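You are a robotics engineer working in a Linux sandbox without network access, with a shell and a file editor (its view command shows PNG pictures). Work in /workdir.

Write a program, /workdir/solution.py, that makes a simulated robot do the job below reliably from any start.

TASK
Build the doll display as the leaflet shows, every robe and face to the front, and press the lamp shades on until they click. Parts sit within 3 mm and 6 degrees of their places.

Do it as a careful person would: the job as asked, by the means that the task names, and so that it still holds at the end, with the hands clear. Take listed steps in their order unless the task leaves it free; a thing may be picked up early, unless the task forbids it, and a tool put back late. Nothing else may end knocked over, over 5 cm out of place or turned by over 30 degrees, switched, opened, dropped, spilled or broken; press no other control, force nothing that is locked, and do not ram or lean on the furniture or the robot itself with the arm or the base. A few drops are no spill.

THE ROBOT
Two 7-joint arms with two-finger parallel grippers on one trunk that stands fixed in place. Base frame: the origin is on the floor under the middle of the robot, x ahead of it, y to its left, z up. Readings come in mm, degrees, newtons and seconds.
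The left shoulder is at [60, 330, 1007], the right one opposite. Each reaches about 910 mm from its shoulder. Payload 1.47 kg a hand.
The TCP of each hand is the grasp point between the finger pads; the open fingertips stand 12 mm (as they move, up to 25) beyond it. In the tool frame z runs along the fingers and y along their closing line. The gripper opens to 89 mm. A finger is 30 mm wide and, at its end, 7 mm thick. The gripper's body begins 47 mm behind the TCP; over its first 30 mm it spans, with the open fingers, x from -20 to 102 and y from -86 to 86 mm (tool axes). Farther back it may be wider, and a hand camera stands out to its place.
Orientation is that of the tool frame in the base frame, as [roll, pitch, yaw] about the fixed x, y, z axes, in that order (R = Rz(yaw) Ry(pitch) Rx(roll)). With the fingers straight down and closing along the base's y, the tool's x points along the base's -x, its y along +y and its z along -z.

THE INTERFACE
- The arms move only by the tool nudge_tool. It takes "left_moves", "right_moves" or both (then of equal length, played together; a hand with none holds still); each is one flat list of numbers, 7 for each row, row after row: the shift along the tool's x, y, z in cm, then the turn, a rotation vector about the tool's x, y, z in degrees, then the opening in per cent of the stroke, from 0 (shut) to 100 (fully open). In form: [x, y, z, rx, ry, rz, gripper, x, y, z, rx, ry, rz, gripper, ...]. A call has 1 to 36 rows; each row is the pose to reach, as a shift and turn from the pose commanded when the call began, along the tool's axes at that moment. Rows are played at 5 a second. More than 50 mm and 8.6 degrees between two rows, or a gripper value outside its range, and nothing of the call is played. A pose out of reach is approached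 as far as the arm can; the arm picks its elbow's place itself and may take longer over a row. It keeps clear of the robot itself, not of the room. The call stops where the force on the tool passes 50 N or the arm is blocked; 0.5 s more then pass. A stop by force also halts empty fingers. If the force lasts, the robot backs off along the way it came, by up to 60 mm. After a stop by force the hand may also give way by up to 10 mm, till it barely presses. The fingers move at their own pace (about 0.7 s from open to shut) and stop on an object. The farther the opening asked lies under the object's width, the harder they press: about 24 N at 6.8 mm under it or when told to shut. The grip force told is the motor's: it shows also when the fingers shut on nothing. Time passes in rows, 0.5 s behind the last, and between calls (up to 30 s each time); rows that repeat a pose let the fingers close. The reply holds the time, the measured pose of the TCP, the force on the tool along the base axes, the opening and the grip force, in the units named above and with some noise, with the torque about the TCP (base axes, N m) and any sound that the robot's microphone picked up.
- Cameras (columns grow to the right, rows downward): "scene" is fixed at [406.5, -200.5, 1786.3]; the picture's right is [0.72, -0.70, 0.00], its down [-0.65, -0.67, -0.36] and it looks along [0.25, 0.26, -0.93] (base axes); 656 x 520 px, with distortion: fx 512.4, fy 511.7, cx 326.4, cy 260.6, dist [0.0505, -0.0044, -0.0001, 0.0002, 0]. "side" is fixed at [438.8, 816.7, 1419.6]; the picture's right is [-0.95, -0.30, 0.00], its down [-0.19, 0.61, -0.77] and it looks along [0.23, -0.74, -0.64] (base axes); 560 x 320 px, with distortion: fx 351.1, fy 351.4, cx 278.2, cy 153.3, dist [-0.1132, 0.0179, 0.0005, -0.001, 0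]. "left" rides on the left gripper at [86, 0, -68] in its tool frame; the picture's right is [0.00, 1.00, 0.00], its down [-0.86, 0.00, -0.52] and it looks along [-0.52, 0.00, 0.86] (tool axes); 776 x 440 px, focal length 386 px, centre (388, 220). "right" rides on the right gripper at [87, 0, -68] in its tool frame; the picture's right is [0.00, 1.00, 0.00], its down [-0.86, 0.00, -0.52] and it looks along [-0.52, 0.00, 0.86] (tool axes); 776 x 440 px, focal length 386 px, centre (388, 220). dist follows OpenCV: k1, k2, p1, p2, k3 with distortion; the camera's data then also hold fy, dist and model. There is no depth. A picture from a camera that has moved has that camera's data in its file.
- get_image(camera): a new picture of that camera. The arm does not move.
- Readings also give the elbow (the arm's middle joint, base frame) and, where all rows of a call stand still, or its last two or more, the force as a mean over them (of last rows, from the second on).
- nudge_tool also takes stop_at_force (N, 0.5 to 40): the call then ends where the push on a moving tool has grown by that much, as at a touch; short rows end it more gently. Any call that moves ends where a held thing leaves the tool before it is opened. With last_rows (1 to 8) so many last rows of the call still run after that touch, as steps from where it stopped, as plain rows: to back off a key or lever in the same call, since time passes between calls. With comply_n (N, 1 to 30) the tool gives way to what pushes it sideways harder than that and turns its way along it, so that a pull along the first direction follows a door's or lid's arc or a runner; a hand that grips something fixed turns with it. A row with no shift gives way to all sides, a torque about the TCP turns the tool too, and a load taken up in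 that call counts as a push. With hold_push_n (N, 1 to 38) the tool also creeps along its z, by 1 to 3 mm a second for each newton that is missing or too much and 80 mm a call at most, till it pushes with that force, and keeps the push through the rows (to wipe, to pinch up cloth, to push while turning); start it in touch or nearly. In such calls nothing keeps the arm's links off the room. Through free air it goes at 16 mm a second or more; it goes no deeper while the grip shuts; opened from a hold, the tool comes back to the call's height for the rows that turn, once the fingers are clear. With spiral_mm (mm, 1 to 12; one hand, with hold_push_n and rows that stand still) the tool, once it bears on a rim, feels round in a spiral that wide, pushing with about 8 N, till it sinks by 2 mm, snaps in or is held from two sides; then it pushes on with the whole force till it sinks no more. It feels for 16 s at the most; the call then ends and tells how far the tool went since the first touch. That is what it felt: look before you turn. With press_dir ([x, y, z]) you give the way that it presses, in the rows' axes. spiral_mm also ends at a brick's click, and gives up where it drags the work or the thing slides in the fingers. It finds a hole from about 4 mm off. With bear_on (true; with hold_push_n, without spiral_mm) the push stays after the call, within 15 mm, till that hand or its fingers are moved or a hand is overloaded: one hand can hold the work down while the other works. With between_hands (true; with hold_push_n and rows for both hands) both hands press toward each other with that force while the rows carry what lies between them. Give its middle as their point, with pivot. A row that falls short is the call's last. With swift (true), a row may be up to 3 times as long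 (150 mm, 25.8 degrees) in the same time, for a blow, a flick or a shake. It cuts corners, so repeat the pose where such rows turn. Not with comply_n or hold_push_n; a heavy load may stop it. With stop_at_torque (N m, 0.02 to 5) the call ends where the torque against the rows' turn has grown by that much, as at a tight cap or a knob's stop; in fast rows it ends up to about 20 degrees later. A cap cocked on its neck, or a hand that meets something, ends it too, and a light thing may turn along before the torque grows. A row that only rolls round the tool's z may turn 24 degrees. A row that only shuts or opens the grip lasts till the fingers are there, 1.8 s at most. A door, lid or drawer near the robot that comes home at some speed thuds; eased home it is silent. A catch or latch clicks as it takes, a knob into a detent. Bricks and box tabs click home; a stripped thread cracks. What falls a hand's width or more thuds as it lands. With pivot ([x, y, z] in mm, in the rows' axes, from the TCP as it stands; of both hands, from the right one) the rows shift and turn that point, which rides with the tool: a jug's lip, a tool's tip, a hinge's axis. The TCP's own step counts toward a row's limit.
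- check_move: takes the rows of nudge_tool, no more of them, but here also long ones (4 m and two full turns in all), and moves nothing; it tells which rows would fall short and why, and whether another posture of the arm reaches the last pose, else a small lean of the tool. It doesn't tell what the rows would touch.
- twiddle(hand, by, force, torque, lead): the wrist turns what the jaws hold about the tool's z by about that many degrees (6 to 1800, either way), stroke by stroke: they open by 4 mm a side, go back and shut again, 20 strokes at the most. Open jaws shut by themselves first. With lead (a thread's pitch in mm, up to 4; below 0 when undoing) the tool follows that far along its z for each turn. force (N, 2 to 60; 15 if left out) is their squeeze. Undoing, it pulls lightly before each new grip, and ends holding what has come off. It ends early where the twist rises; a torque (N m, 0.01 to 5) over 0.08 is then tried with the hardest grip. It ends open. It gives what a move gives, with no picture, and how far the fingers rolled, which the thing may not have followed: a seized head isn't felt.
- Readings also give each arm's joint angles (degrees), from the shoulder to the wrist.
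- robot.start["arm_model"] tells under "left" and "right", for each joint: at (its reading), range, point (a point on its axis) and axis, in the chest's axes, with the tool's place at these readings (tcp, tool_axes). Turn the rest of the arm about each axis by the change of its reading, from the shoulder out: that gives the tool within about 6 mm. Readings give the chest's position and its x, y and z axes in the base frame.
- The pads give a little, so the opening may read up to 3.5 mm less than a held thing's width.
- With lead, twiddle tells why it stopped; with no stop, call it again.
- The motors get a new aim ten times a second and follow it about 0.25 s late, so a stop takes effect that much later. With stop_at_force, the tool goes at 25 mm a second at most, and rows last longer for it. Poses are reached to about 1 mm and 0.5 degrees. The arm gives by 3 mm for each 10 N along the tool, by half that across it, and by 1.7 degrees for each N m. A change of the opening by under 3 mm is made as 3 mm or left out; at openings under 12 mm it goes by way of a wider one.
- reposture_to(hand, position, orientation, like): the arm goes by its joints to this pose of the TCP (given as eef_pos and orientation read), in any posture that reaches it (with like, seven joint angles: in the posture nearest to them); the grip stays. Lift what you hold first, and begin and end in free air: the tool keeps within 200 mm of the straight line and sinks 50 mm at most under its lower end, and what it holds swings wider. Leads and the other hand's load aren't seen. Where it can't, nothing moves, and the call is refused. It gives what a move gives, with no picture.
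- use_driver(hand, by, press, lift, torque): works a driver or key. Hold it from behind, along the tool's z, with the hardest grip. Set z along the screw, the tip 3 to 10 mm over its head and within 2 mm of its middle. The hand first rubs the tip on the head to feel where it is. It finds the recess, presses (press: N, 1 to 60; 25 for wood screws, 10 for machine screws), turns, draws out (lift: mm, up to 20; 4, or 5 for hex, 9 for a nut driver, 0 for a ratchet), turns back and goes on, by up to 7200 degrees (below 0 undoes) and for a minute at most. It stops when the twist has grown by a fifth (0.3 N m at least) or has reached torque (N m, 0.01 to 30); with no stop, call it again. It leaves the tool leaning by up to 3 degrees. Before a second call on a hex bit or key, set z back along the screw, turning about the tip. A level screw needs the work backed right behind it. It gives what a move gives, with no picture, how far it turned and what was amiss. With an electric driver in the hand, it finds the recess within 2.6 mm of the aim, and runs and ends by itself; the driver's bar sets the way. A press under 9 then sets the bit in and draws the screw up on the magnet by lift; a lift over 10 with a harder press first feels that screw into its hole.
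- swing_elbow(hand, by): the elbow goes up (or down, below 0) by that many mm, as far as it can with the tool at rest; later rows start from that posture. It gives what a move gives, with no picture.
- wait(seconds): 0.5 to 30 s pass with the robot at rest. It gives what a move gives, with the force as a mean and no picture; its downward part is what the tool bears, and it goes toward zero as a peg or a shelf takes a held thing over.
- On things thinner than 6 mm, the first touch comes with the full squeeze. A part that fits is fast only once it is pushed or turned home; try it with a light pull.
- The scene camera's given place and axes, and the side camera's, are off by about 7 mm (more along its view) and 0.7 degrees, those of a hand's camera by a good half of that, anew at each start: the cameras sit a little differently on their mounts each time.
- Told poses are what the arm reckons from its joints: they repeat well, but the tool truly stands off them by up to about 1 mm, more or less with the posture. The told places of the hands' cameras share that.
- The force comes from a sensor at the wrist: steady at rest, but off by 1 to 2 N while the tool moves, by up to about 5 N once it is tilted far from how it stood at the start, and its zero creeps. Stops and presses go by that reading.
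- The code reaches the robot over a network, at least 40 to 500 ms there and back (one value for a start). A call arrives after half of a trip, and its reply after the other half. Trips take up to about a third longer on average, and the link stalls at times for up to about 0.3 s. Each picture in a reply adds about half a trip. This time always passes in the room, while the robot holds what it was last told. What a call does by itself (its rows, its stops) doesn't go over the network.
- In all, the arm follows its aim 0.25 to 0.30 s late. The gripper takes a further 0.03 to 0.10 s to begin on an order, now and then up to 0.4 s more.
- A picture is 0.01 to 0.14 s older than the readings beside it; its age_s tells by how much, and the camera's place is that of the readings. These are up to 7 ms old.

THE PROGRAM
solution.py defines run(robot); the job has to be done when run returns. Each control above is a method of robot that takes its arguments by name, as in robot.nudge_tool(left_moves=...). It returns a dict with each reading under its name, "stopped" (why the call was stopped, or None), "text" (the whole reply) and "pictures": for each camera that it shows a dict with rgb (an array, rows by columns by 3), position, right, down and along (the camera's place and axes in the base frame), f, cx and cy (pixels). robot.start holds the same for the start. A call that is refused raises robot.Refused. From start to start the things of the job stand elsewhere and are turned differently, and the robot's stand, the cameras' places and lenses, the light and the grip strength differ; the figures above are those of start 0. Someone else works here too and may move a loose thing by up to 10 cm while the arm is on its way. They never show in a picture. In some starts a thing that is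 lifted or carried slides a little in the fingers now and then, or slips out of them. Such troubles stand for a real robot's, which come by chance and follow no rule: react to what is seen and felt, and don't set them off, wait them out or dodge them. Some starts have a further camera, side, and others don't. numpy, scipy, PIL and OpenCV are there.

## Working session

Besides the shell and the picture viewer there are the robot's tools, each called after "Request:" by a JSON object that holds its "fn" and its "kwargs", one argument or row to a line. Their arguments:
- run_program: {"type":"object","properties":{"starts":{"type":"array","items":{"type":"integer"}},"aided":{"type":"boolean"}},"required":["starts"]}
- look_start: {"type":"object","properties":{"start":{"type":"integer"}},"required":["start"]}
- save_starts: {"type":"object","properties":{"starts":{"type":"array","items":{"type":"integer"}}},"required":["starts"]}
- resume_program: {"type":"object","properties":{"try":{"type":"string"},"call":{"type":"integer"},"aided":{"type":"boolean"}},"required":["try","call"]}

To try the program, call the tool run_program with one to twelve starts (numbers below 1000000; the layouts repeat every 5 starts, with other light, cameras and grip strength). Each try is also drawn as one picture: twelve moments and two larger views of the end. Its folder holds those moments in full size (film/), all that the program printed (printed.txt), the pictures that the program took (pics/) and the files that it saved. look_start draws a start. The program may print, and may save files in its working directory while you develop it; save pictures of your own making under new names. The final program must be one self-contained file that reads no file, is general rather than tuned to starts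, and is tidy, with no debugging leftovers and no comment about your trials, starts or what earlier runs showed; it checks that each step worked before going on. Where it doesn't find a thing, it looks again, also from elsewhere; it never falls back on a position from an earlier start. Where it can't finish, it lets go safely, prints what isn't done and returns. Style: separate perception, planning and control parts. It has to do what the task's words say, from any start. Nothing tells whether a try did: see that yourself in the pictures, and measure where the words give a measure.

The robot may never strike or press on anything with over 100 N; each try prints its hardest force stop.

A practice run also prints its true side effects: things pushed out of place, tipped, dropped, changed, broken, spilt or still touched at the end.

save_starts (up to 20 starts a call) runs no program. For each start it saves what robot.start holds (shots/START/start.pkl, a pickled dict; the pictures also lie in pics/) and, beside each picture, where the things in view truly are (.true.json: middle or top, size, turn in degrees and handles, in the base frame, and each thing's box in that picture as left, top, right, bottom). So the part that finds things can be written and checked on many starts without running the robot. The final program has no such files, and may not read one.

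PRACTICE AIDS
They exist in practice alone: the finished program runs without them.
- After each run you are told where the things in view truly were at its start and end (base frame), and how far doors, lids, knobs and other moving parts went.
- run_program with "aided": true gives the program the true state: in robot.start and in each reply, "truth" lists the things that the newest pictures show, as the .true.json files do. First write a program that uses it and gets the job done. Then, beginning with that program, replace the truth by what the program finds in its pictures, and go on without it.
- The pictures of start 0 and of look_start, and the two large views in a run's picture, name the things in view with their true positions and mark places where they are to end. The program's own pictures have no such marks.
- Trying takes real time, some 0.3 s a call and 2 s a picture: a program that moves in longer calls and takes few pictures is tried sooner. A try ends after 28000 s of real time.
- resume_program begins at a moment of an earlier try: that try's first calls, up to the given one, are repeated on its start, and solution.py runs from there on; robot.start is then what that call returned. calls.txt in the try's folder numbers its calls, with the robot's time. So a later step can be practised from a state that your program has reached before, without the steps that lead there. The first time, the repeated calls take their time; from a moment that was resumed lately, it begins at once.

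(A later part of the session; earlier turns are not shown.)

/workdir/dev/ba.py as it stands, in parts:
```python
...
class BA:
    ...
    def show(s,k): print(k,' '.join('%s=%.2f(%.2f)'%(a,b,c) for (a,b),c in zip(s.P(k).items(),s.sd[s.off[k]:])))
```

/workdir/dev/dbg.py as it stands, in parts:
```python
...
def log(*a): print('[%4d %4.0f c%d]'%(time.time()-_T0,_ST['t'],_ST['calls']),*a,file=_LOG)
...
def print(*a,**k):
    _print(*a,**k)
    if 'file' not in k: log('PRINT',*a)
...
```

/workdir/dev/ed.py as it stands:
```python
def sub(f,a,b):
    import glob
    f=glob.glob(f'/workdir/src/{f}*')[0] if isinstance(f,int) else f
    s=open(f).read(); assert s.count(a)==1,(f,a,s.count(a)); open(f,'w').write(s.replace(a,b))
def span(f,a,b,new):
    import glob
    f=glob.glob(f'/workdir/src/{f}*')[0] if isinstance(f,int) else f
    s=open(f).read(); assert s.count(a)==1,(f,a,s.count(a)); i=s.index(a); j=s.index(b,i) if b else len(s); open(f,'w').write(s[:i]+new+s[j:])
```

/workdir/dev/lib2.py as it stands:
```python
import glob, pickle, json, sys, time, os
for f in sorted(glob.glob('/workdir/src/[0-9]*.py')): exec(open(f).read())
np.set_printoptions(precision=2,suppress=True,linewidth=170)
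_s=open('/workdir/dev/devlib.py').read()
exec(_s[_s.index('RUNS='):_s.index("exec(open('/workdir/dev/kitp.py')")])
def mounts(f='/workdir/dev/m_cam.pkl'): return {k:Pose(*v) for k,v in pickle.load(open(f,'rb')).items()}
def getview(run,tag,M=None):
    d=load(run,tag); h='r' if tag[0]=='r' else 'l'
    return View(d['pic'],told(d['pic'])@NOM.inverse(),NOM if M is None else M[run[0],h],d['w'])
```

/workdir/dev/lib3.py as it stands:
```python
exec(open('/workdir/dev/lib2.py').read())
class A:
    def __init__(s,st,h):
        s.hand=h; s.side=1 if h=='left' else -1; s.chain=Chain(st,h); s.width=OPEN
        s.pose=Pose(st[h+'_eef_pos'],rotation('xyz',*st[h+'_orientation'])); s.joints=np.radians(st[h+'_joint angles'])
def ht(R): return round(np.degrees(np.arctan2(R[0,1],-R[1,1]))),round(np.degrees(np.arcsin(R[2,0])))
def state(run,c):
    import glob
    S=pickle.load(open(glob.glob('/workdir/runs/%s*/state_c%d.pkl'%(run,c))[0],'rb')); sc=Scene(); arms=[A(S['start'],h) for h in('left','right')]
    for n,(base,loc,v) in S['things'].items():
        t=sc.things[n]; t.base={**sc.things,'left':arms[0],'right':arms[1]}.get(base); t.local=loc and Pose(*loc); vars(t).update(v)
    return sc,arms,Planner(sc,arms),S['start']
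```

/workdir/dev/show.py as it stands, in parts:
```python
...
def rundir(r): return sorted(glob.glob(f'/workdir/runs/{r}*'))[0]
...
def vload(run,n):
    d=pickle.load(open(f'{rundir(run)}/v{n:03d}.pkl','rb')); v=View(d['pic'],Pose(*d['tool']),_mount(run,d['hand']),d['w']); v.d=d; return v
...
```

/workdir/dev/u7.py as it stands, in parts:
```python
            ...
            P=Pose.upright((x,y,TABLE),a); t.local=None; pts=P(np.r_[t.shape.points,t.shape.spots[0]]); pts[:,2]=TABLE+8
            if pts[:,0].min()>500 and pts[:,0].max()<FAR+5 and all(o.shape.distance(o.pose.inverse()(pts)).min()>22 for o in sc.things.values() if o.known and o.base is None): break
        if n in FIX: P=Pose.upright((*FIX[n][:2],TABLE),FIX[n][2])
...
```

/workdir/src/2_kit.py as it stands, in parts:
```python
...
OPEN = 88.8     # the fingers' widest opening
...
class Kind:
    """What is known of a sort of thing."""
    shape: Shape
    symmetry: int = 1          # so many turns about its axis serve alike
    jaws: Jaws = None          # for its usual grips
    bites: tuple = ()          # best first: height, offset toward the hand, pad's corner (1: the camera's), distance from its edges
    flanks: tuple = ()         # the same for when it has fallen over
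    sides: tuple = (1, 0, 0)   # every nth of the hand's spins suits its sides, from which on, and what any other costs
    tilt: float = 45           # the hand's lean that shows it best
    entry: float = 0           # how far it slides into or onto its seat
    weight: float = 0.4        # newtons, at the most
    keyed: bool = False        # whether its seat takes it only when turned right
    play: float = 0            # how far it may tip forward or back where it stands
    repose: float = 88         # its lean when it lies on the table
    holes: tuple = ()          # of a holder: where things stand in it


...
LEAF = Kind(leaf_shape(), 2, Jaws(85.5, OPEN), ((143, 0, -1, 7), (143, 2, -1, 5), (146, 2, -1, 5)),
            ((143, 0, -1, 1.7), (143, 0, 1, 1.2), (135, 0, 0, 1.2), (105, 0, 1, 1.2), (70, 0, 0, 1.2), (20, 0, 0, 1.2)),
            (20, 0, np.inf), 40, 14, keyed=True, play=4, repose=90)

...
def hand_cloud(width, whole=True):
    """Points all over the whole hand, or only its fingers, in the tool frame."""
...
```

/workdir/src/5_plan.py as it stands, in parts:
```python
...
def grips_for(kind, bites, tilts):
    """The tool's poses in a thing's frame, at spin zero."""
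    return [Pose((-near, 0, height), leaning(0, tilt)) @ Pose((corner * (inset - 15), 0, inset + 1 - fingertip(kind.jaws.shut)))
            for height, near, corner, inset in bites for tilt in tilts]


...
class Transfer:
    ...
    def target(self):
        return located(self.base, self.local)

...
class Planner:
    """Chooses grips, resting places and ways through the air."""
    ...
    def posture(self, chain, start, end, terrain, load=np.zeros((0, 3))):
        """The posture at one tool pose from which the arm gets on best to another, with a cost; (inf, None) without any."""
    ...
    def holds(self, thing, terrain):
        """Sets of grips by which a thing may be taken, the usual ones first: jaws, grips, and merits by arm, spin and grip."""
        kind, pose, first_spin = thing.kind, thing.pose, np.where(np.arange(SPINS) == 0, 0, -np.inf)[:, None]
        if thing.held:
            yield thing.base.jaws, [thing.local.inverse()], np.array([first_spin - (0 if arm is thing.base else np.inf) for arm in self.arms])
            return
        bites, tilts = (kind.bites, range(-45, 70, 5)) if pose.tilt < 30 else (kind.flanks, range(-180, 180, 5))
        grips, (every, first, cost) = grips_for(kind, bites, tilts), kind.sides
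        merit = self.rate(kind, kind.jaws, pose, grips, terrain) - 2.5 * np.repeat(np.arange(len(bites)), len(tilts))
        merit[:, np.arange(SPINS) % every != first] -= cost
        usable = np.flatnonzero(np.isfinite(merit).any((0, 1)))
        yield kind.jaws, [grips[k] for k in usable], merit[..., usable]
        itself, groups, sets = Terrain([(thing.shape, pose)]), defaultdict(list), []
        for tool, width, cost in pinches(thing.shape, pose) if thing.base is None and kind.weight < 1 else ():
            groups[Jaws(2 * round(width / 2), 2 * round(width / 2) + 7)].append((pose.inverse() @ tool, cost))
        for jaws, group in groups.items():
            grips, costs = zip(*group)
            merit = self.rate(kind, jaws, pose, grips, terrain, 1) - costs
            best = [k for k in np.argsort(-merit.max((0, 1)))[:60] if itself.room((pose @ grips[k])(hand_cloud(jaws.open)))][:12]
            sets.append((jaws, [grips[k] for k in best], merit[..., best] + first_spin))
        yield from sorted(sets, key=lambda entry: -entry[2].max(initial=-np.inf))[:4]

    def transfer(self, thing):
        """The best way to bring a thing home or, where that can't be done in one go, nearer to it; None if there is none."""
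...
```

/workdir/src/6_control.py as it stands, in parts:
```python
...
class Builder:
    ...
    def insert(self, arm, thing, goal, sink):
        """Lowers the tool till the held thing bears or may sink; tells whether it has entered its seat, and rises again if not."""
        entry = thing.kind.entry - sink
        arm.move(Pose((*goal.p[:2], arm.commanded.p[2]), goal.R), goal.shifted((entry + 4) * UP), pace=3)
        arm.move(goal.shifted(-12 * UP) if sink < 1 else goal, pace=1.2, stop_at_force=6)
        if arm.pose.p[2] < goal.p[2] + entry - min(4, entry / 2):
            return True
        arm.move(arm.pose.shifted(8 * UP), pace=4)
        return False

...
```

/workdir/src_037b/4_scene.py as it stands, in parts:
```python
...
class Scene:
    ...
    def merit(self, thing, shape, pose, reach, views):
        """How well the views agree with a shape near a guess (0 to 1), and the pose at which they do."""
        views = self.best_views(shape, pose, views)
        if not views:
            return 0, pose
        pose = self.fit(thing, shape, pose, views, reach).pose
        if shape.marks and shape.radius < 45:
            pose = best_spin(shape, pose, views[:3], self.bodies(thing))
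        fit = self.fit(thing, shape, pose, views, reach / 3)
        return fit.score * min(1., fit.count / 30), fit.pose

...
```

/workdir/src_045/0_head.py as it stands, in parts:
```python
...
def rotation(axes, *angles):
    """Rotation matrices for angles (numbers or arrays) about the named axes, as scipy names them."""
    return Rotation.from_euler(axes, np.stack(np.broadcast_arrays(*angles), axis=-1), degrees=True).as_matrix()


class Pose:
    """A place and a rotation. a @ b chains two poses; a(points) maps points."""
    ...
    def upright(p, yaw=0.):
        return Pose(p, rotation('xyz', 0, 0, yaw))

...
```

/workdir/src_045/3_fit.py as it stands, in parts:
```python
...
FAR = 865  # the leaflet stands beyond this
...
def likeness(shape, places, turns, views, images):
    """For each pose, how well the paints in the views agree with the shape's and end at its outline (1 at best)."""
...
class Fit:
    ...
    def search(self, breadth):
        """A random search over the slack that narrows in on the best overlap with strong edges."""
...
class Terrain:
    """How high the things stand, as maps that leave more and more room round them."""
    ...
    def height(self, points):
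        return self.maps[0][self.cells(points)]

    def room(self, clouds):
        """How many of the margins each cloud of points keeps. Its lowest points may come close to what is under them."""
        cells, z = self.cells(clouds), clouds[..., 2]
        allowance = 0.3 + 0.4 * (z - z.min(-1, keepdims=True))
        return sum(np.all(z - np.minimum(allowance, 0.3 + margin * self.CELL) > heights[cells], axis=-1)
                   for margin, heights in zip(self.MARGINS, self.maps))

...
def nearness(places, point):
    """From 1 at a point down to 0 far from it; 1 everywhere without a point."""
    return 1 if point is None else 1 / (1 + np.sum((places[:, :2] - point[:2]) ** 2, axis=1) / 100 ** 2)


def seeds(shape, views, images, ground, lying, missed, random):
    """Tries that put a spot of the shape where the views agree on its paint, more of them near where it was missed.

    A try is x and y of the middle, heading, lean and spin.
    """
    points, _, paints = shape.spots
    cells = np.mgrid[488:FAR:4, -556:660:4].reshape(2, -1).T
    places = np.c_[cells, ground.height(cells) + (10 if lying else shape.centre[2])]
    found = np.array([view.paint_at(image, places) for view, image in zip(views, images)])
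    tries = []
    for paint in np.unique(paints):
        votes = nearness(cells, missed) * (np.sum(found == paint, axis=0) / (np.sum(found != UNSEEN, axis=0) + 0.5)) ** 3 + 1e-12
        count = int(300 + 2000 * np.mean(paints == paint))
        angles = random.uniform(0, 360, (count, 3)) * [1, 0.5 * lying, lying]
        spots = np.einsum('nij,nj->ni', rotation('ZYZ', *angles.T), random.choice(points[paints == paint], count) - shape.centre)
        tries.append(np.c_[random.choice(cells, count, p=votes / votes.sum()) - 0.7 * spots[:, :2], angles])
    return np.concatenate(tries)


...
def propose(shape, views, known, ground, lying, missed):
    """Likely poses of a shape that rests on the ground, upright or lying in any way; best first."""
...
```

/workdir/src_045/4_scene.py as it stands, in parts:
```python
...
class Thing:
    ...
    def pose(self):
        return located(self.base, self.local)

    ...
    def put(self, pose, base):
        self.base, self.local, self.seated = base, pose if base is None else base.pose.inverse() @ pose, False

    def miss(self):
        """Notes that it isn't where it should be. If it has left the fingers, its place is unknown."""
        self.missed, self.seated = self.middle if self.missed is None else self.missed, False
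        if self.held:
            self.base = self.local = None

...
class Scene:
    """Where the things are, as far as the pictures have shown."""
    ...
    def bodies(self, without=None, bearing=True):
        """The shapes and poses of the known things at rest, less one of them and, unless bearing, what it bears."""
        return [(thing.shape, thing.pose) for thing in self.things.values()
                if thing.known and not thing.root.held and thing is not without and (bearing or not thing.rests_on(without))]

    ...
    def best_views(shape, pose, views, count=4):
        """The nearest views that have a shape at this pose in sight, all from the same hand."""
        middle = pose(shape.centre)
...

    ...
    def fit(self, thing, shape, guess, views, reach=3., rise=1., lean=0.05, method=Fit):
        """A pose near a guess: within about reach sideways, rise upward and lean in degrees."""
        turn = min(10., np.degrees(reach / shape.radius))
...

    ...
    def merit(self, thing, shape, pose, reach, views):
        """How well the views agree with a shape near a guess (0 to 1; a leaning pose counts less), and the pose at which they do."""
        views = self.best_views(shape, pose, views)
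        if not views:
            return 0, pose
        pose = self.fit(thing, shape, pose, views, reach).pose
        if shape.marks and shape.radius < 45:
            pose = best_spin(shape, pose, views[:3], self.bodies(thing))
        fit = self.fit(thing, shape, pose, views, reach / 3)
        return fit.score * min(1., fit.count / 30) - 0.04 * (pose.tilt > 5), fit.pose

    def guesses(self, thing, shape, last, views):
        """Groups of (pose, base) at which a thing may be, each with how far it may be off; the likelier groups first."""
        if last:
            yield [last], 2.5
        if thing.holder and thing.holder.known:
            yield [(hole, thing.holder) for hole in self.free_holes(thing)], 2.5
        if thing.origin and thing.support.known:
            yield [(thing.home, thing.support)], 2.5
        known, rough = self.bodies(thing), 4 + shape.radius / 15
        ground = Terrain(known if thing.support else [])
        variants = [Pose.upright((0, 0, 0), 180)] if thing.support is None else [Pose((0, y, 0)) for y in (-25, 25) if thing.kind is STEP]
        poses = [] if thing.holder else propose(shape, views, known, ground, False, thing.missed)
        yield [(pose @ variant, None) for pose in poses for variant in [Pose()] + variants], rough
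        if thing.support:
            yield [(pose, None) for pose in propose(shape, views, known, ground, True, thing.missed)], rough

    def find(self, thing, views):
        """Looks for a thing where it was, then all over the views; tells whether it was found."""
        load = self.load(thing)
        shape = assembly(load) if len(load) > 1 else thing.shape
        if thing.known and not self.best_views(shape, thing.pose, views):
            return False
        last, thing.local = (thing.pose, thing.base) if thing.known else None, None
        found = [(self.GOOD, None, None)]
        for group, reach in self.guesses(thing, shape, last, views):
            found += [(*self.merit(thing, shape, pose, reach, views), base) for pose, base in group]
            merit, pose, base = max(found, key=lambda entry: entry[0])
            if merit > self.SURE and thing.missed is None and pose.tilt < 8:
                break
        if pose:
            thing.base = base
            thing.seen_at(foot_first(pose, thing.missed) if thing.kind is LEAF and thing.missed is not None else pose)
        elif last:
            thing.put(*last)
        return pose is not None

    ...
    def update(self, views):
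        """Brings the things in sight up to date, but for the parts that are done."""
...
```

View /tmp/a.png

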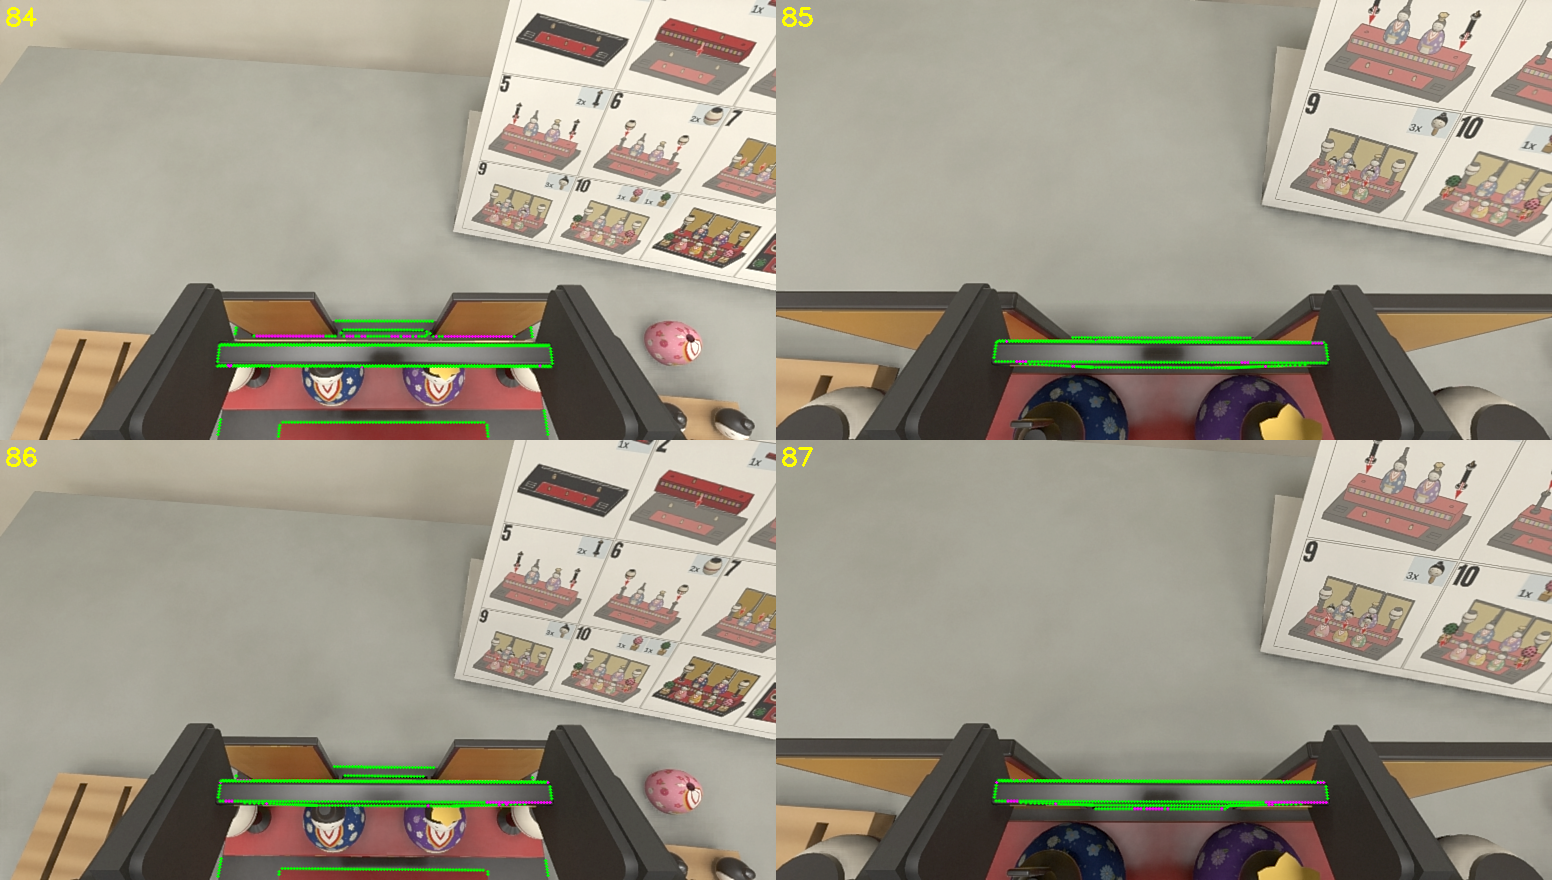

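```bash
cd /workdir && export OMP_NUM_THREADS=1; cat > /tmp/t.py <<'P'
exec(open('/workdir/dev/lib3.py').read())
import re
for run in ['045_start92','045_start96']:
    c=[int(re.search(r' c(\d+)\]',l).group(1)) for l in open('/workdir/runs/%s/log.txt'%run) if '===== middle leaf 1' in l][0]
    sc,arms,pl,st=state(run,c); t=sc.things['middle leaf']; ter=Terrain(sc.bodies(t))
    tilts=list(range(20,70,5)); print(run,tilts,[round(o.pose.tilt,1) for o in sc.parts if o.kind is LEAF])
    for bite in LEAF.bites+((145,0,-1,6),(144,0,-1,6),(143,4,-1,4)):
        for lean in (5,7):
            P=t.home @ Pose((0.3, 0, 8), rotation('xyz', 0, -lean, 0)); G=grips_for(LEAF,[bite],tilts)
            cloud=np.r_[hand_cloud(OPEN),hand_cloud(85.5,False)]
            print(bite,lean,[int(ter.room((P@g)(cloud))) for g in G],[int(np.isfinite(pl.posture(arms[0].chain,P@g,P@g,ter)[0])) for g in G])
P
python3 /tmp/t.py
python3 - <<'P'
import glob,re,collections
S=collections.defaultdict(list)
for f in sorted(glob.glob('/workdir/runs/0[34][0-9]_*/log.txt')):
    cur=None
    for l in open(f):
        if '=====' in l:
            cur=None
        m=re.search(r'plan (\w+) leaf .* dais .*grip \[.*?\] \[ *\S+ +(\S+)',l)
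        if m and cur is None: cur=[0,0]; S[m.group(1),round(float(m.group(2))/5)*-5].append(cur)
        if cur is not None and ' insert ' in l: cur[0]+=1
        m=re.search(r'leaf held .* d \[.*?\] \[ *(\S+) +(\S+)',l)
        if m and cur is not None: cur[1]=max(cur[1],abs(float(m.group(2))))
for k in sorted(S): v=[x for x in S[k] if x[0]]; print(k,len(v),'retries',sum(x[0]>1 for x in v),'max dlean',sorted(x[1] for x in v)[-5:])
P
```

```text
045_start92 [20, 25, 30, 35, 40, 45, 50, 55, 60, 65] [np.float64(0.0), np.float64(0.8), np.float64(2.7)]
(143, 0, -1, 7) 5 [0, 0, 0, 0, 0, 0, 0, 0, 0, 0] [1, 1, 1, 1, 1, 1, 1, 1, 1, 1]
(143, 0, -1, 7) 7 [0, 0, 0, 0, 0, 0, 0, 1, 1, 0] [1, 1, 1, 1, 1, 1, 1, 1, 1, 1]
(143, 2, -1, 5) 5 [0, 0, 0, 0, 0, 0, 0, 0, 1, 1] [1, 1, 1, 1, 1, 1, 1, 1, 1, 1]
(143, 2, -1, 5) 7 [0, 0, 0, 0, 1, 2, 2, 2, 2, 1] [1, 1, 1, 1, 1, 1, 1, 1, 1, 1]
(146, 2, -1, 5) 5 [0, 0, 0, 0, 0, 1, 1, 1, 1, 2] [1, 1, 1, 1, 1, 1, 1, 1, 1, 1]
(146, 2, -1, 5) 7 [0, 1, 1, 1, 2, 3, 3, 3, 3, 3] [1, 1, 1, 1, 1, 1, 1, 1, 1, 1]
(145, 0, -1, 6) 5 [0, 0, 0, 0, 0, 0, 0, 0, 0, 0] [1, 1, 1, 1, 1, 1, 1, 1, 1, 1]
(145, 0, -1, 6) 7 [0, 0, 0, 0, 1, 1, 1, 2, 2, 2] [1, 1, 1, 1, 1, 1, 1, 1, 1, 1]
(144, 0, -1, 6) 5 [0, 0, 0, 0, 0, 0, 0, 0, 0, 0] [1, 1, 1, 1, 1, 1, 1, 1, 1, 1]
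(144, 0, -1, 6) 7 [0, 0, 0, 0, 0, 1, 1, 2, 2, 2] [1, 1, 1, 1, 1, 1, 1, 1, 1, 1]
(143, 4, -1, 4) 5 [0, 0, 0, 0, 0, 1, 1, 2, 2, 3] [1, 1, 1, 1, 1, 1, 1, 1, 1, 1]
(143, 4, -1, 4) 7 [0, 0, 1, 1, 2, 3, 3, 3, 2, 2] [1, 1, 1, 1, 1, 1, 1, 1, 1, 1]
045_start96 [20, 25, 30, 35, 40, 45, 50, 55, 60, 65] [np.float64(0.5), np.float64(0.5), np.float64(2.9)]
(143, 0, -1, 7) 5 [0, 0, 0, 0, 0, 0, 0, 0, 0, 0] [1, 1, 1, 1, 1, 1, 1, 1, 1, 1]
(143, 0, -1, 7) 7 [0, 0, 0, 0, 0, 0, 1, 1, 1, 0] [1, 1, 1, 1, 1, 1, 1, 1, 1, 1]
(143, 2, -1, 5) 5 [0, 0, 0, 0, 0, 0, 1, 1, 1, 1] [1, 1, 1, 1, 1, 1, 1, 1, 1, 1]
(143, 2, -1, 5) 7 [0, 0, 0, 1, 1, 2, 3, 3, 2, 1] [1, 1, 1, 1, 1, 1, 1, 1, 1, 1]
(146, 2, -1, 5) 5 [0, 0, 0, 1, 1, 1, 2, 2, 2, 2] [1, 1, 1, 1, 1, 1, 1, 1, 1, 1]
(146, 2, -1, 5) 7 [0, 1, 2, 2, 2, 3, 3, 3, 3, 3] [1, 1, 1, 1, 1, 1, 1, 1, 1, 1]
(145, 0, -1, 6) 5 [0, 0, 0, 0, 0, 0, 0, 0, 0, 0] [1, 1, 1, 1, 1, 1, 1, 1, 1, 1]
(145, 0, -1, 6) 7 [0, 0, 0, 1, 1, 1, 2, 2, 2, 2] [1, 1, 1, 1, 1, 1, 1, 1, 1, 1]
(144, 0, -1, 6) 5 [0, 0, 0, 0, 0, 0, 0, 0, 0, 0] [1, 1, 1, 1, 1, 1, 1, 1, 1, 1]
(144, 0, -1, 6) 7 [0, 0, 0, 0, 1, 1, 2, 2, 2, 2] [1, 1, 1, 1, 1, 1, 1, 1, 1, 1]
(143, 4, -1, 4) 5 [0, 0, 0, 0, 1, 1, 1, 2, 3, 3] [1, 1, 1, 1, 1, 1, 1, 1, 1, 1]
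(143, 4, -1, 4) 7 [0, 0, 1, 2, 2, 3, 3, 3, 2, 2] [1, 1, 1, 1, 1, 1, 1, 1, 1, 1]
('left', -35) 0 retries 0 max dlean []
('left', 30) 31 retries 1 max dlean [0.2, 0.3, 0.3, 0.3, 0.4]
('left', 35) 5 retries 0 max dlean [0, 0, 0.1, 0.1, 0.3]
('left', 40) 5 retries 0 max dlean [0, 0.1, 0.1, 0.1, 0.6]
('left', 75) 1 retries 0 max dlean [0.1]
('middle', 25) 1 retries 0 max dlean [0]
('middle', 30) 23 retries 0 max dlean [0.2, 0.2, 0.3, 0.4, 0.8]
('middle', 35) 15 retries 0 max dlean [0.3, 0.4, 0.5, 2.4, 2.6]
('middle', 45) 1 retries 0 max dlean [0.1]
('middle', 50) 6 retries 6 max dlean [0.4, 1.0, 2.1, 2.3, 2.4]
('middle', 65) 1 retries 0 max dlean [0.3]
('middle', 70) 1 retries 0 max dlean [0]
('middle', 75) 1 retries 0 max dlean [0]
('right', 30) 2 retries 2 max dlean [0.3, 0.3]
('right', 35) 7 retries 0 max dlean [0.1, 0.2, 0.2, 0.2, 0.3]
('right', 40) 6 retries 0 max dlean [0.1, 0.1, 0.1, 0.1, 0.3]
('right', 45) 23 retries 0 max dlean [0.4, 0.4, 0.5, 0.5, 0.5]
('right', 50) 4 retries 3 max dlean [0.2, 0.2, 0.4, 4.1]
('right', 55) 2 retries 0 max dlean [0, 0.1]
('right', 70) 1 retries 0 max dlean [0.3]
('right', 75) 1 retries 0 max dlean [0.3]
```

```bash
cd /workdir && export OMP_NUM_THREADS=1; grep -n "FAR" src/*.py | cut -c1-200; sed -n '/^def leaders/,$p' src/3_fit.py; python3 dev/show.py 045_start95 19,26,27,28,29,31,32,33,34 0.66 3
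```

```text
src/3_fit.py:12:FAR = 865  # the leaflet stands beyond this
src/3_fit.py:17:    return np.all((points[..., :2] > (485, -560)) & (points[..., :2] < (FAR, 660)), axis=-1)
src/3_fit.py:405:    cells = np.mgrid[488:FAR:4, -556:660:4].reshape(2, -1).T
def leaders(order, places, axes, radius, count):
    """The best few tries of each of several groups that differ in place or axis; no place has more than five of the groups."""
    groups = []
    while len(order) and len(groups) < count:
        here = np.linalg.norm(places - places[order[0]], axis=1) < radius
        alike = here[order] & (axes[order] @ axes[order[0]] > 0.75)
        groups.append(order[alike][:6])
        order = order[~(here[order] if sum(here[group[0]] for group in groups) >= 5 else alike)]
    return groups


def propose(shape, views, known, ground, lying, missed):
    """Likely poses of a shape that rests on the ground, upright or lying in any way; best first."""
    random, images = np.random.default_rng(0), [view.explained(known) for view in views]
    tries = seeds(shape, views, images, ground, lying, missed, random)
    scatter = np.array([0.4 * shape.radius] * 2 + [40, 25 * lying, 60 * lying])
    corners, count = shape.points[ConvexHull(shape.points).vertices], 12 if lying else 3
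    corners = corners[::1 + len(corners) // 100] - shape.centre
    for _ in range(6):
        turns = rotation('ZYZ', *tries[:, 2:].T)
        hulls = corners @ turns.transpose(0, 2, 1)
        places = np.c_[tries[:, :2], np.max(ground.height(hulls[..., :2] + tries[:, None, :2]) - hulls[..., 2], axis=1)] - turns @ shape.centre
        merit = likeness(shape, places, turns, views, images) * in_workspace(tries) * (0.7 + 0.3 * nearness(tries, missed))
        groups = leaders(np.argsort(-merit), tries[:, :2], turns[:, :, 2], min(shape.radius, 30), count + 2)
        best = [(merit[group[0]], Pose(places[group[0]], turns[group[0]])) for group in groups]
        tries = tries[np.concatenate(groups)]
        tries = np.r_[tries, random.choice(tries, 200 * count) + scatter * random.normal(size=(200 * count, 5))]
        scatter = 0.55 * scatter
    return [pose for merit, pose in best[:count] if merit > 0.2]
```

View /tmp/a.png

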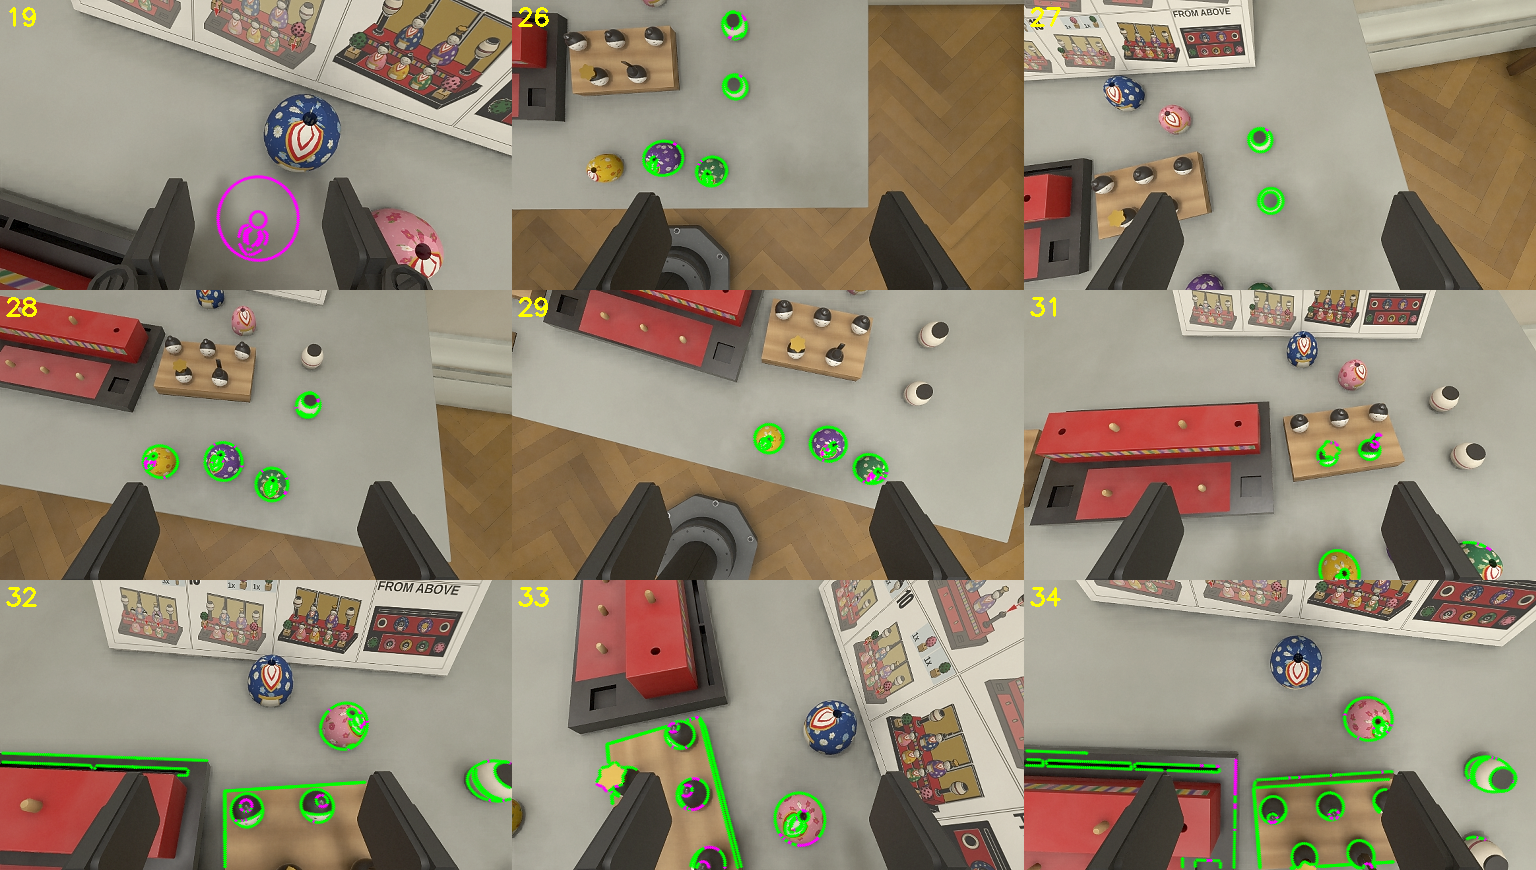

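```bash
cd /workdir && sed -n 1,125p src/3_fit.py; ls dev/*.py | tr '\n' ' '; sed -n 1,30p dev/u1.py
```

```text
# ------------------------------------------------------------------------------------------------ perception

# Each paint's looks beside the table's grey: (red - green) and (blue - green) over brightness, and log brightness.
SWATCHES = [('grey', 0, 0, 0), ('grey', 0, 0, -0.35), ('black', 0.05, -0.02, -0.8), ('black', 0.1, -0.08, -1.4),
            ('white', 0.03, -0.01, 0.4), ('white', 0.07, -0.07, 0.15), ('red', 0.68, 0.02, 0), ('red', 0.62, 0, -0.7),
            ('red', 0.42, 0, 0.25), ('pink', 0.38, 0.11, 0.2), ('pink', 0.33, 0.1, -0.25), ('wood', 0.24, -0.22, 0.05),
            ('wood', 0.28, -0.24, -0.55), ('gold', 0.28, -0.44, -0.3), ('gold', 0.2, -0.45, 0.25), ('yellow', 0.21, -0.64, 0.1),
            ('blue', -0.15, 0.45, -0.5), ('purple', 0.25, 0.52, -0.3), ('green', -0.42, -0.3, -0.5)]
PAINTS = sorted({paint for paint, *_ in SWATCHES})
UNSEEN = len(PAINTS)
EXPLAINED = UNSEEN + 1  # added to the number of a paint that a known thing accounts for
FAR = 865  # the leaflet stands beyond this


def in_workspace(points):
    """Whether points lie over the part of the table that the arms can work on."""
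    return np.all((points[..., :2] > (485, -560)) & (points[..., :2] < (FAR, 660)), axis=-1)


def widened(mask):
    return cv2.dilate(mask.astype(np.uint8), np.ones((5, 5), np.uint8)) > 0


class View:
    """A hand camera's picture. The camera's axes are x right, y down and z along; the fingers ride in front of it."""

    def __init__(self, picture, tool, mount, width):
        self.picture, self.tool, self.mount, self.width = picture, tool, mount, width
        self.rgb = np.asarray(picture['rgb'], np.float32)
        self.f, self.centre = picture['f'], np.array([picture['cx'], picture['cy']]) - 0.5
        self.size = np.array(self.rgb.shape[1::-1])
        self.camera, self.riders = tool @ mount, [(fingers_shape(round(width, 1)), tool)]

    def remounted(self, mount):
        return View(self.picture, self.tool, mount, self.width)

    def shows(self, point, border=0):
        return (point - self.camera.p) @ self.camera.R[:, 2] > 20 and self.contains(self.project(point), border)

    def project(self, points):
        local = (points - self.camera.p) @ self.camera.R
        return self.centre + self.f * local[..., :2] / np.maximum(local[..., 2:], 1.)

    def at_height(self, pixels, z):
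        flat = (pixels - self.centre) / self.f
        rays = np.c_[flat, np.ones(len(flat))] @ self.camera.R.T
        return self.camera.p + rays * ((z - self.camera.p[2]) / np.minimum(rays[:, 2], -1e-3))[:, None]

    def contains(self, pixels, border=3):
        return np.all((pixels > border) & (pixels < self.size - 1 - border), axis=-1)

    def sample(self, pixels):
        grid = pixels.astype(np.float32)
        return cv2.remap(self.rgb, grid[..., 0], grid[..., 1], cv2.INTER_LINEAR, borderMode=cv2.BORDER_REPLICATE)

    def layers(self, bodies):
        """The number of the uppermost solid at each pixel, from 1 on, and the solids with their shapes in this order."""
        pieces = sorted(((pose(solid.points), solid, shape) for shape, pose in bodies for solid in shape.solids),
                        key=lambda piece: piece[0][:, 2].max())
        image = np.zeros(self.rgb.shape[:2], np.uint16)
        for number, (points, _, _) in enumerate(pieces, 1):
            cv2.fillConvexPoly(image, cv2.convexHull(self.project(points).clip(-9999, 9999).astype(np.int32)), number)
        return image, [piece[1:] for piece in pieces]

    @cached_property
    def paints(self):
        """Each pixel's paint, judged against the grey of the table. The wooden floor counts as grey."""
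        pixels = np.mgrid[4:self.size[0]:8, 4:self.size[1]:8].reshape(2, -1).T
        colours = self.rgb[pixels[:, 1], pixels[:, 0]]
        plain = (np.ptp(colours, axis=1) < 0.25 * colours.max(1)) & (colours.max(1) > 90)
        table = plain & in_workspace(self.at_height(pixels, TABLE))
        grey = np.median(colours[table], axis=0) if table.sum() > 30 else np.full(3, 140.)
        relative = (cv2.blur(self.rgb, (3, 3)) + 2) / grey.astype(np.float32)
        red, green, blue = cv2.split(relative)
        bright = np.maximum(np.maximum(red, green), blue)
        warm, cool, level = (red - green) / bright, (blue - green) / bright, np.log(bright)
        nearest = np.argmin([(warm - w) ** 2 + (cool - c) ** 2 + 0.1 * (level - l) ** 2 for _, w, c, l in SWATCHES], axis=0)
        paints = np.array([PAINTS.index(paint) for paint, *_ in SWATCHES], np.uint8)[nearest]
        wood = np.argwhere(paints == PAINTS.index('wood'))
        paints[tuple(wood[~in_workspace(self.at_height(wood[:, ::-1], TABLE))].T)] = PAINTS.index('grey')
        paints[widened(self.layers(self.riders)[0] > 0)] = UNSEEN
        return paints

    def paint_at(self, paints, points):
        pixels = self.project(points)
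        inside = self.contains(pixels, 0)
        u, v = np.moveaxis(np.rint(pixels * inside[..., None]).astype(int), -1, 0)
        return np.where(inside, paints[v, u], UNSEEN)

    def explained(self, bodies):
        """The paints, with those marked that the given shapes account for."""
        paints, (layers, pieces) = self.paints.copy(), self.layers(bodies)
        for index, paint in enumerate(PAINTS):
            shows = np.array([False] + [paint == solid.paint or (paint == 'white' and bool(shape.white)) for solid, shape in pieces])
            paints[widened(shows[layers]) & (self.paints == index)] += EXPLAINED
        return paints


def likeness(shape, places, turns, views, images):
    """For each pose, how well the paints in the views agree with the shape's and end at its outline (1 at best)."""
    points, normals, paints = shape.spots
    credit = np.tile(0.4 * np.isin(np.arange(EXPLAINED + len(PAINTS)), paints), (len(points), 1))
    credit[np.arange(len(points)), paints] = 1
    points, normals = points @ turns.transpose(0, 2, 1) + places[:, None], normals @ turns.transpose(0, 2, 1)
    total = seen = 0
    for view, image in zip(views, images):
        if not view.contains(view.project(places), -100).any():
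            continue
        facing = np.einsum('hnc,hc->hn', normals, unit(view.camera.p - points[:, 0]))
        found, around = (view.paint_at(image, points + margin * normals) for margin in (0, min(9, 0.2 * shape.radius)))
        rim, facing = np.abs(facing) < 0.3, np.maximum(facing, 0)
        spill = np.sum(rim * (around == paints), axis=1) / (rim.sum(1) + 1)
        weight = facing * (found != UNSEEN) / facing.sum(1, keepdims=True)
        total = total + np.sum(weight * (credit[np.arange(len(paints)), found] - 0.7 * spill[:, None]), axis=1)
        seen = seen + np.sum(weight * np.where(found == paints + EXPLAINED, 0.15, 1), axis=1)
    return total / np.maximum(seen, 0.6)


def spread(pixels, spacing):
    """Even samples along a polyline, as (segment, share of it); those at its sharp corners are left out."""
    steps = np.diff(pixels, axis=0)
    lengths = np.linalg.norm(steps, axis=1)
    ends = np.r_[0, np.cumsum(lengths)]
    at = np.arange(spacing / 2, min(ends[-1], 6000), spacing)
    segment, before, after = (np.clip(np.searchsorted(ends, at + d) - 1, 0, len(steps) - 1) for d in (0, -1.5, 1.5))
dev/b7.py dev/b8.py dev/ba.py dev/ba2.py dev/base.py dev/crop.py dev/dbg.py dev/devlib.py dev/dg.py dev/e1.py dev/e2.py dev/e3.py dev/e4.py dev/ed.py dev/exp_lean.py dev/f1.py dev/f2.py dev/f3.py dev/fall.py dev/h1.py dev/ins.py dev/kin.py dev/kitp.py dev/lib2.py dev/lib3.py dev/mont.py dev/r1.py dev/r2.py dev/s0_head.py dev/s1_solids.py dev/s3_fit.py dev/sc.py dev/show.py dev/slides.py dev/sp.py dev/t1.py dev/t10.py dev/t11.py dev/t12.py dev/t13.py dev/t14.py dev/t15.py dev/t16.py dev/t17.py dev/t18.py dev/t2.py dev/t3.py dev/t4.py dev/t5.py dev/t6.py dev/t7.py dev/t8.py dev/t9.py dev/t_kin.py dev/th.py dev/tr.py dev/u1.py dev/u2.py dev/u3.py dev/u4.py dev/u6.py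 dev/u7.py dev/unw.py dev/x_arm.py dev/yaw.py exec(open('/workdir/dev/lib2.py').read())
M=mounts(); PO=pickle.load(open('/workdir/dev/poses.pkl','rb'))
for run in sys.argv[1]:
    t0=time.time(); sc=Scene(); VS=[]
    for h in 'lr':
        V=[getview(run,t) for t in tags(run,h+'s?')+tags(run,h+'d[0-2]')]
        fv=fingers_view(V); V=[v.remounted(fv.camera) for v in V]
        assert sc.find(sc.dais,V)
        mf=MountFit(fv,sc.dais.shape,sc.dais.pose,V)
        e=M[run,h].inverse()@fv.camera; e2=M[run,h].inverse()@mf.mount
        0 and print(run,h,e.p,Pose().turn_to(e),'->',e2.p,Pose().turn_to(e2),round(mf.score,2),(mf.pose.p-PO[run,'dais'][2]))
        VS+=[v.remounted(mf.mount) for v in V[:3]]
    print('calib',time.time()-t0)
    om=sc.merit
    def merit(*a):
        r=om(*a); L.append(r[0]); return r
    sc.merit=merit
    for n,th in sc.things.items():
        L=[]; t1=time.time(); ok=sc.find(th,VS)
        if not ok: print(n,'NONE',np.array(L)); continue
        k=min((k for k in PO if k[0]==run),key=lambda k:np.linalg.norm(PO[k][2]-th.pose.p)); T=Pose(*PO[k][2:])
        if max(L)<.8 or np.linalg.norm(th.pose.p-T.p)>2 or len(L)>3: print(n.ljust(17),k[1].ljust(7),(th.pose.p-T.p).round(1),round(wrap(th.pose.yaw-T.yaw,360/th.kind.symmetry)),np.sort(L)[::-1][:5],'%.1fs'%(time.time()-t1))
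    print(time.time()-t0)
```

```bash
cd /workdir && export OMP_NUM_THREADS=1; cat > dev/u8.py <<'P'
# first survey of stored runs, offline, against what the run found
import sys; ARGS=sys.argv[1:]
exec(open('/workdir/dev/show.py').read().split("if __name__")[0]); exec(open('/workdir/dev/lib3.py').read().split('\n',1)[1])
import re
for run in ARGS:
    L=open(rundir(run)+'/log.txt').read().split('\n'); k=[i for i,l in enumerate(L) if '===== step 1' in l][0]
    c=int(re.search(r' c(\d+)\]',L[k]).group(1)); n=sum(' look ' in l for l in L[:k])
    ref=state(run,c)[0]; sc=Scene(); V=[vload(run,i) for i in range(1,n+1)]; t0=time.time(); om=sc.merit; far=[]
    def merit(t,*a):
        r=om(t,*a)
        if r[1].p[0]>860: far.append((round(r[0],2),t.name))
        return r
    sc.merit=merit; sc.update(V)
    bad=[(m,t.pose.p.round() if t.known else None) for m,t in sc.things.items() if not t.known or np.linalg.norm(t.pose.p-ref.things[m].pose.p)>3 and 'shade' not in m]
    print(run,n,bad,len(far),sorted(far)[-2:],'%ds'%(time.time()-t0),flush=True)
P
sed -i 's/^FAR = 865.*/FAR = 960  # the arms reach no farther/' src/3_fit.py
R=($(ls -d runs/042_* runs/045_* runs/039_* | xargs -n1 basename)); (timeout 570 python3 dev/u8.py ${R[@]:0:11} > /tmp/a.txt 2>&1 & timeout 570 python3 dev/u8.py ${R[@]:11} > /tmp/b.txt 2>&1; wait); cat /tmp/a.txt /tmp/b.txt | sed 's/np.float64//g' | cut -c1-250
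```

```text
Traceback (most recent call last):
  File "/workdir/dev/u8.py", line 6, in <module>
    L=open(rundir(run)+'/log.txt').read().split('\n'); k=[i for i,l in enumerate(L) if '===== step 1' in l][0]
      ~~~~^^^^^^^^^^^^^^^^^^^^^^^^
FileNotFoundError: [Errno 2] No such file or directory: '/workdir/runs/039_start63/log.txt'
042_start82 12 [] 13 [((0.5), 'right shade'), ((0.59), 'pink tree')] 49s
042_start83 12 [] 14 [((0.52), 'pink tree'), ((0.55), 'pink tree')] 48s
042_start84 12 [] 14 [((0.44), 'pink tree'), ((0.53), 'pink tree')] 48s
042_start85 12 [] 14 [((0.37), 'pink tree'), ((0.41), 'right shade')] 50s
042_start86 12 [] 14 [((0.54), 'pink body'), ((0.56), 'pink body')] 46s
045_start91 12 [] 14 [((0.49), 'pink body'), ((0.57), 'pink tree')] 43s
045_start92 12 [] 13 [((0.45), 'blue body'), ((0.55), 'pink tree')] 42s
045_start93 12 [] 14 [((0.45), 'right shade'), ((0.51), 'pink tree')] 43s
045_start94 12 [] 13 [((0.48), 'left shade'), ((0.48), 'pink tree')] 44s
045_start95 12 [] 13 [((0.49), 'left shade'), ((0.5), 'pink body')] 43s
045_start96 12 [] 15 [((0.54), 'pink tree'), ((0.59), 'pink tree')] 46s
```

```bash
cd /workdir && grep -n "in_workspace\|propose(\|seeds(" src/*.py | cut -c1-170; python3 - <<'P'
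exec(open('dev/ed.py').read())
span(3,"FAR = 960","def widened",'''NEAR, FAR = (485, 865), (850, 960)  # two strips of the table, by x; the leaflet stands in the far one


def in_workspace(points, strip=NEAR):
    """Whether points lie over a strip of the table."""
    return np.all((points[..., :2] > (strip[0], -560)) & (points[..., :2] < (strip[1], 660)), axis=-1)


''')
sub(3,"def seeds(shape, views, images, ground, lying, missed, random):","def seeds(shape, views, images, ground, strip, lying, missed, random):")
sub(3,"np.mgrid[488:FAR:4, -556:660:4]","np.mgrid[strip[0] + 3:strip[1]:4, -556:660:4]")
sub(3,"def propose(shape, views, known, ground, lying, missed):","def propose(shape, views, known, ground, strip, lying, missed):")
sub(3,"seeds(shape, views, images, ground, lying, missed, random)\n","seeds(shape, views, images, ground, strip, lying, missed, random)\n")
sub(3,"""        places = np.c_[tries[:, :2], np.max(ground.height(hulls[..., :2] + tries[:, None, :2]) - hulls[..., 2], axis=1)] - turns @ shape.centre
        merit = likeness(shape, places, turns, views, images) * in_workspace(tries) * (0.7 + 0.3 * nearness(tries, missed))
""","""        heights = np.max(ground.height(hulls[..., :2] + tries[:, None, :2]) - hulls[..., 2], axis=1)
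        places = np.c_[tries[:, :2], heights] - turns @ shape.centre
        merit = likeness(shape, places, turns, views, images) * in_workspace(tries, strip)
        merit *= 0.7 + 0.3 * nearness(tries, missed)
""")
span(4,"        poses = [] if thing.holder else propose","    def find(",'''        for strip in () if thing.holder else (NEAR, FAR):
            poses = propose(shape, views, known, ground, strip, False, thing.missed)
            yield [(pose @ variant, None) for pose in poses for variant in [Pose()] + variants], rough
        if thing.support:
            yield [(pose, None) for pose in propose(shape, views, known, ground, NEAR, True, thing.missed)], rough

''')
span(4,'        """How well the views agree with a shape near a guess','        views = self.best_views(shape, pose, views)\n        if not views','''        """How well the views agree with a shape near a guess (0 to 1), and the pose at which they do.

        A leaning pose counts less, and so does one by the leaflet, whose drawings look like the things.
        """
''')
sub(4,"- 0.04 * (pose.tilt > 5), fit.pose","- 0.04 * (pose.tilt > 5) - 0.1 * (pose.p[0] > NEAR[1]), fit.pose")
# blind tilt, entry test
sub(2,'''    entry: float = 0 ''','''    blind: float = None        # the lean that shows it edge on
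    entry: float = 0 ''')
sub(2,"(20, 0, np.inf), 40, 14, keyed=True","(20, 0, np.inf), tilt=40, blind=50, entry=14, keyed=True")
sub(5,"        bites, tilts = (kind.bites, range(-45, 70, 5)) if pose.tilt < 30 else (kind.flanks, range(-180, 180, 5))\n",
"""        bites, tilts = kind.bites, [tilt for tilt in range(-45, 70, 5) if tilt != kind.blind]
        if pose.tilt >= 30:
            bites, tilts = kind.flanks, range(-180, 180, 5)
""")
sub(6,"goal.p[2] + entry - min(4, entry / 2):","goal.p[2] + max(2, entry - min(4, thing.kind.entry / 2)):")
P
sed -i 's/pts\[:,0\].max()<FAR+5/pts[:,0].max()<870/' dev/u7.py; export OMP_NUM_THREADS=1; cat > /tmp/t.py <<'P'
exec(open('/workdir/dev/show.py').read().split("if __name__")[0]); exec(open('/workdir/dev/lib3.py').read().split('\n',1)[1])
run='045_start95'; sc=state(run,77)[0]; t=sc.things['blue body']; t.miss(); om=sc.merit
def merit(t,*a):
    r=om(t,*a); print(round(r[0],2),r[1].p.round(),round(r[1].tilt),end='; '); return r
sc.merit=merit
t0=time.time(); print(sc.find(t,[vload(run,i) for i in range(20,36)]),t.pose.p,t.pose.yaw,time.time()-t0)
pl=Planner(sc,state(run,77)[1]); r=pl.transfer(t); print(r.arm.hand,ht((t.pose@r.grip).R),ht((r.target@r.grip).R),r.base.name)
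for x,y in ((900,-150),(920,-200),(935,-150),(930,-280),(910,-400),(900,-80)):
    t.put(Pose.upright((x,y,740),15),None); r=pl.transfer(t); print(x,y,r and (r.arm.hand,ht((t.pose@r.grip).R),ht((r.target@r.grip).R),getattr(r.base,'name',0)))
P
python3 /tmp/t.py
```

```text
src/3_fit.py:15:def in_workspace(points):
src/3_fit.py:71:        table = plain & in_workspace(self.at_height(pixels, TABLE))
src/3_fit.py:80:        paints[tuple(wood[~in_workspace(self.at_height(wood[:, ::-1], TABLE))].T)] = PAINTS.index('grey')
src/3_fit.py:399:def seeds(shape, views, images, ground, lying, missed, random):
src/3_fit.py:429:def propose(shape, views, known, ground, lying, missed):
src/3_fit.py:432:    tries = seeds(shape, views, images, ground, lying, missed, random)
src/3_fit.py:440:        merit = likeness(shape, places, turns, views, images) * in_workspace(tries) * (0.7 + 0.3 * nearness(tries, missed))
src/4_scene.py:221:        poses = [] if thing.holder else propose(shape, views, known, ground, False, thing.missed)
src/4_scene.py:224:            yield [(pose, None) for pose in propose(shape, views, known, ground, True, thing.missed)], rough
0.01 [ 822. -136.  740.] 0; 0.86 [ 882. -150.  742.] 0; 0.26 [ 912. -159.  739.] 0; 0.28 [959. -59. 740.] 0; 0.4 [ 889. -150.  744.] 41; 0.36 [ 888. -154.  744.] 41; 0.4 [ 887. -156.  767.] 145; 0.39 [ 886. -144.  774.] 146; 0.39 [ 888. -141.  746.] 54; True [ 882.06 -149.88  740.  ] -1.4555533324794474 15.036529779434204
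right (26, 45) (24, 45) step
900 -150 ('right', (15, 50), (-3, 50), 'step')
920 -200 ('right', (-3, 50), (-21, 50), 'step')
935 -150 None
930 -280 ('right', (15, 55), (-3, 55), 'step')
910 -400 ('right', (15, 55), (-3, 55), 'step')
900 -80 ('right', (15, 55), (-3, 55), 'step')
```

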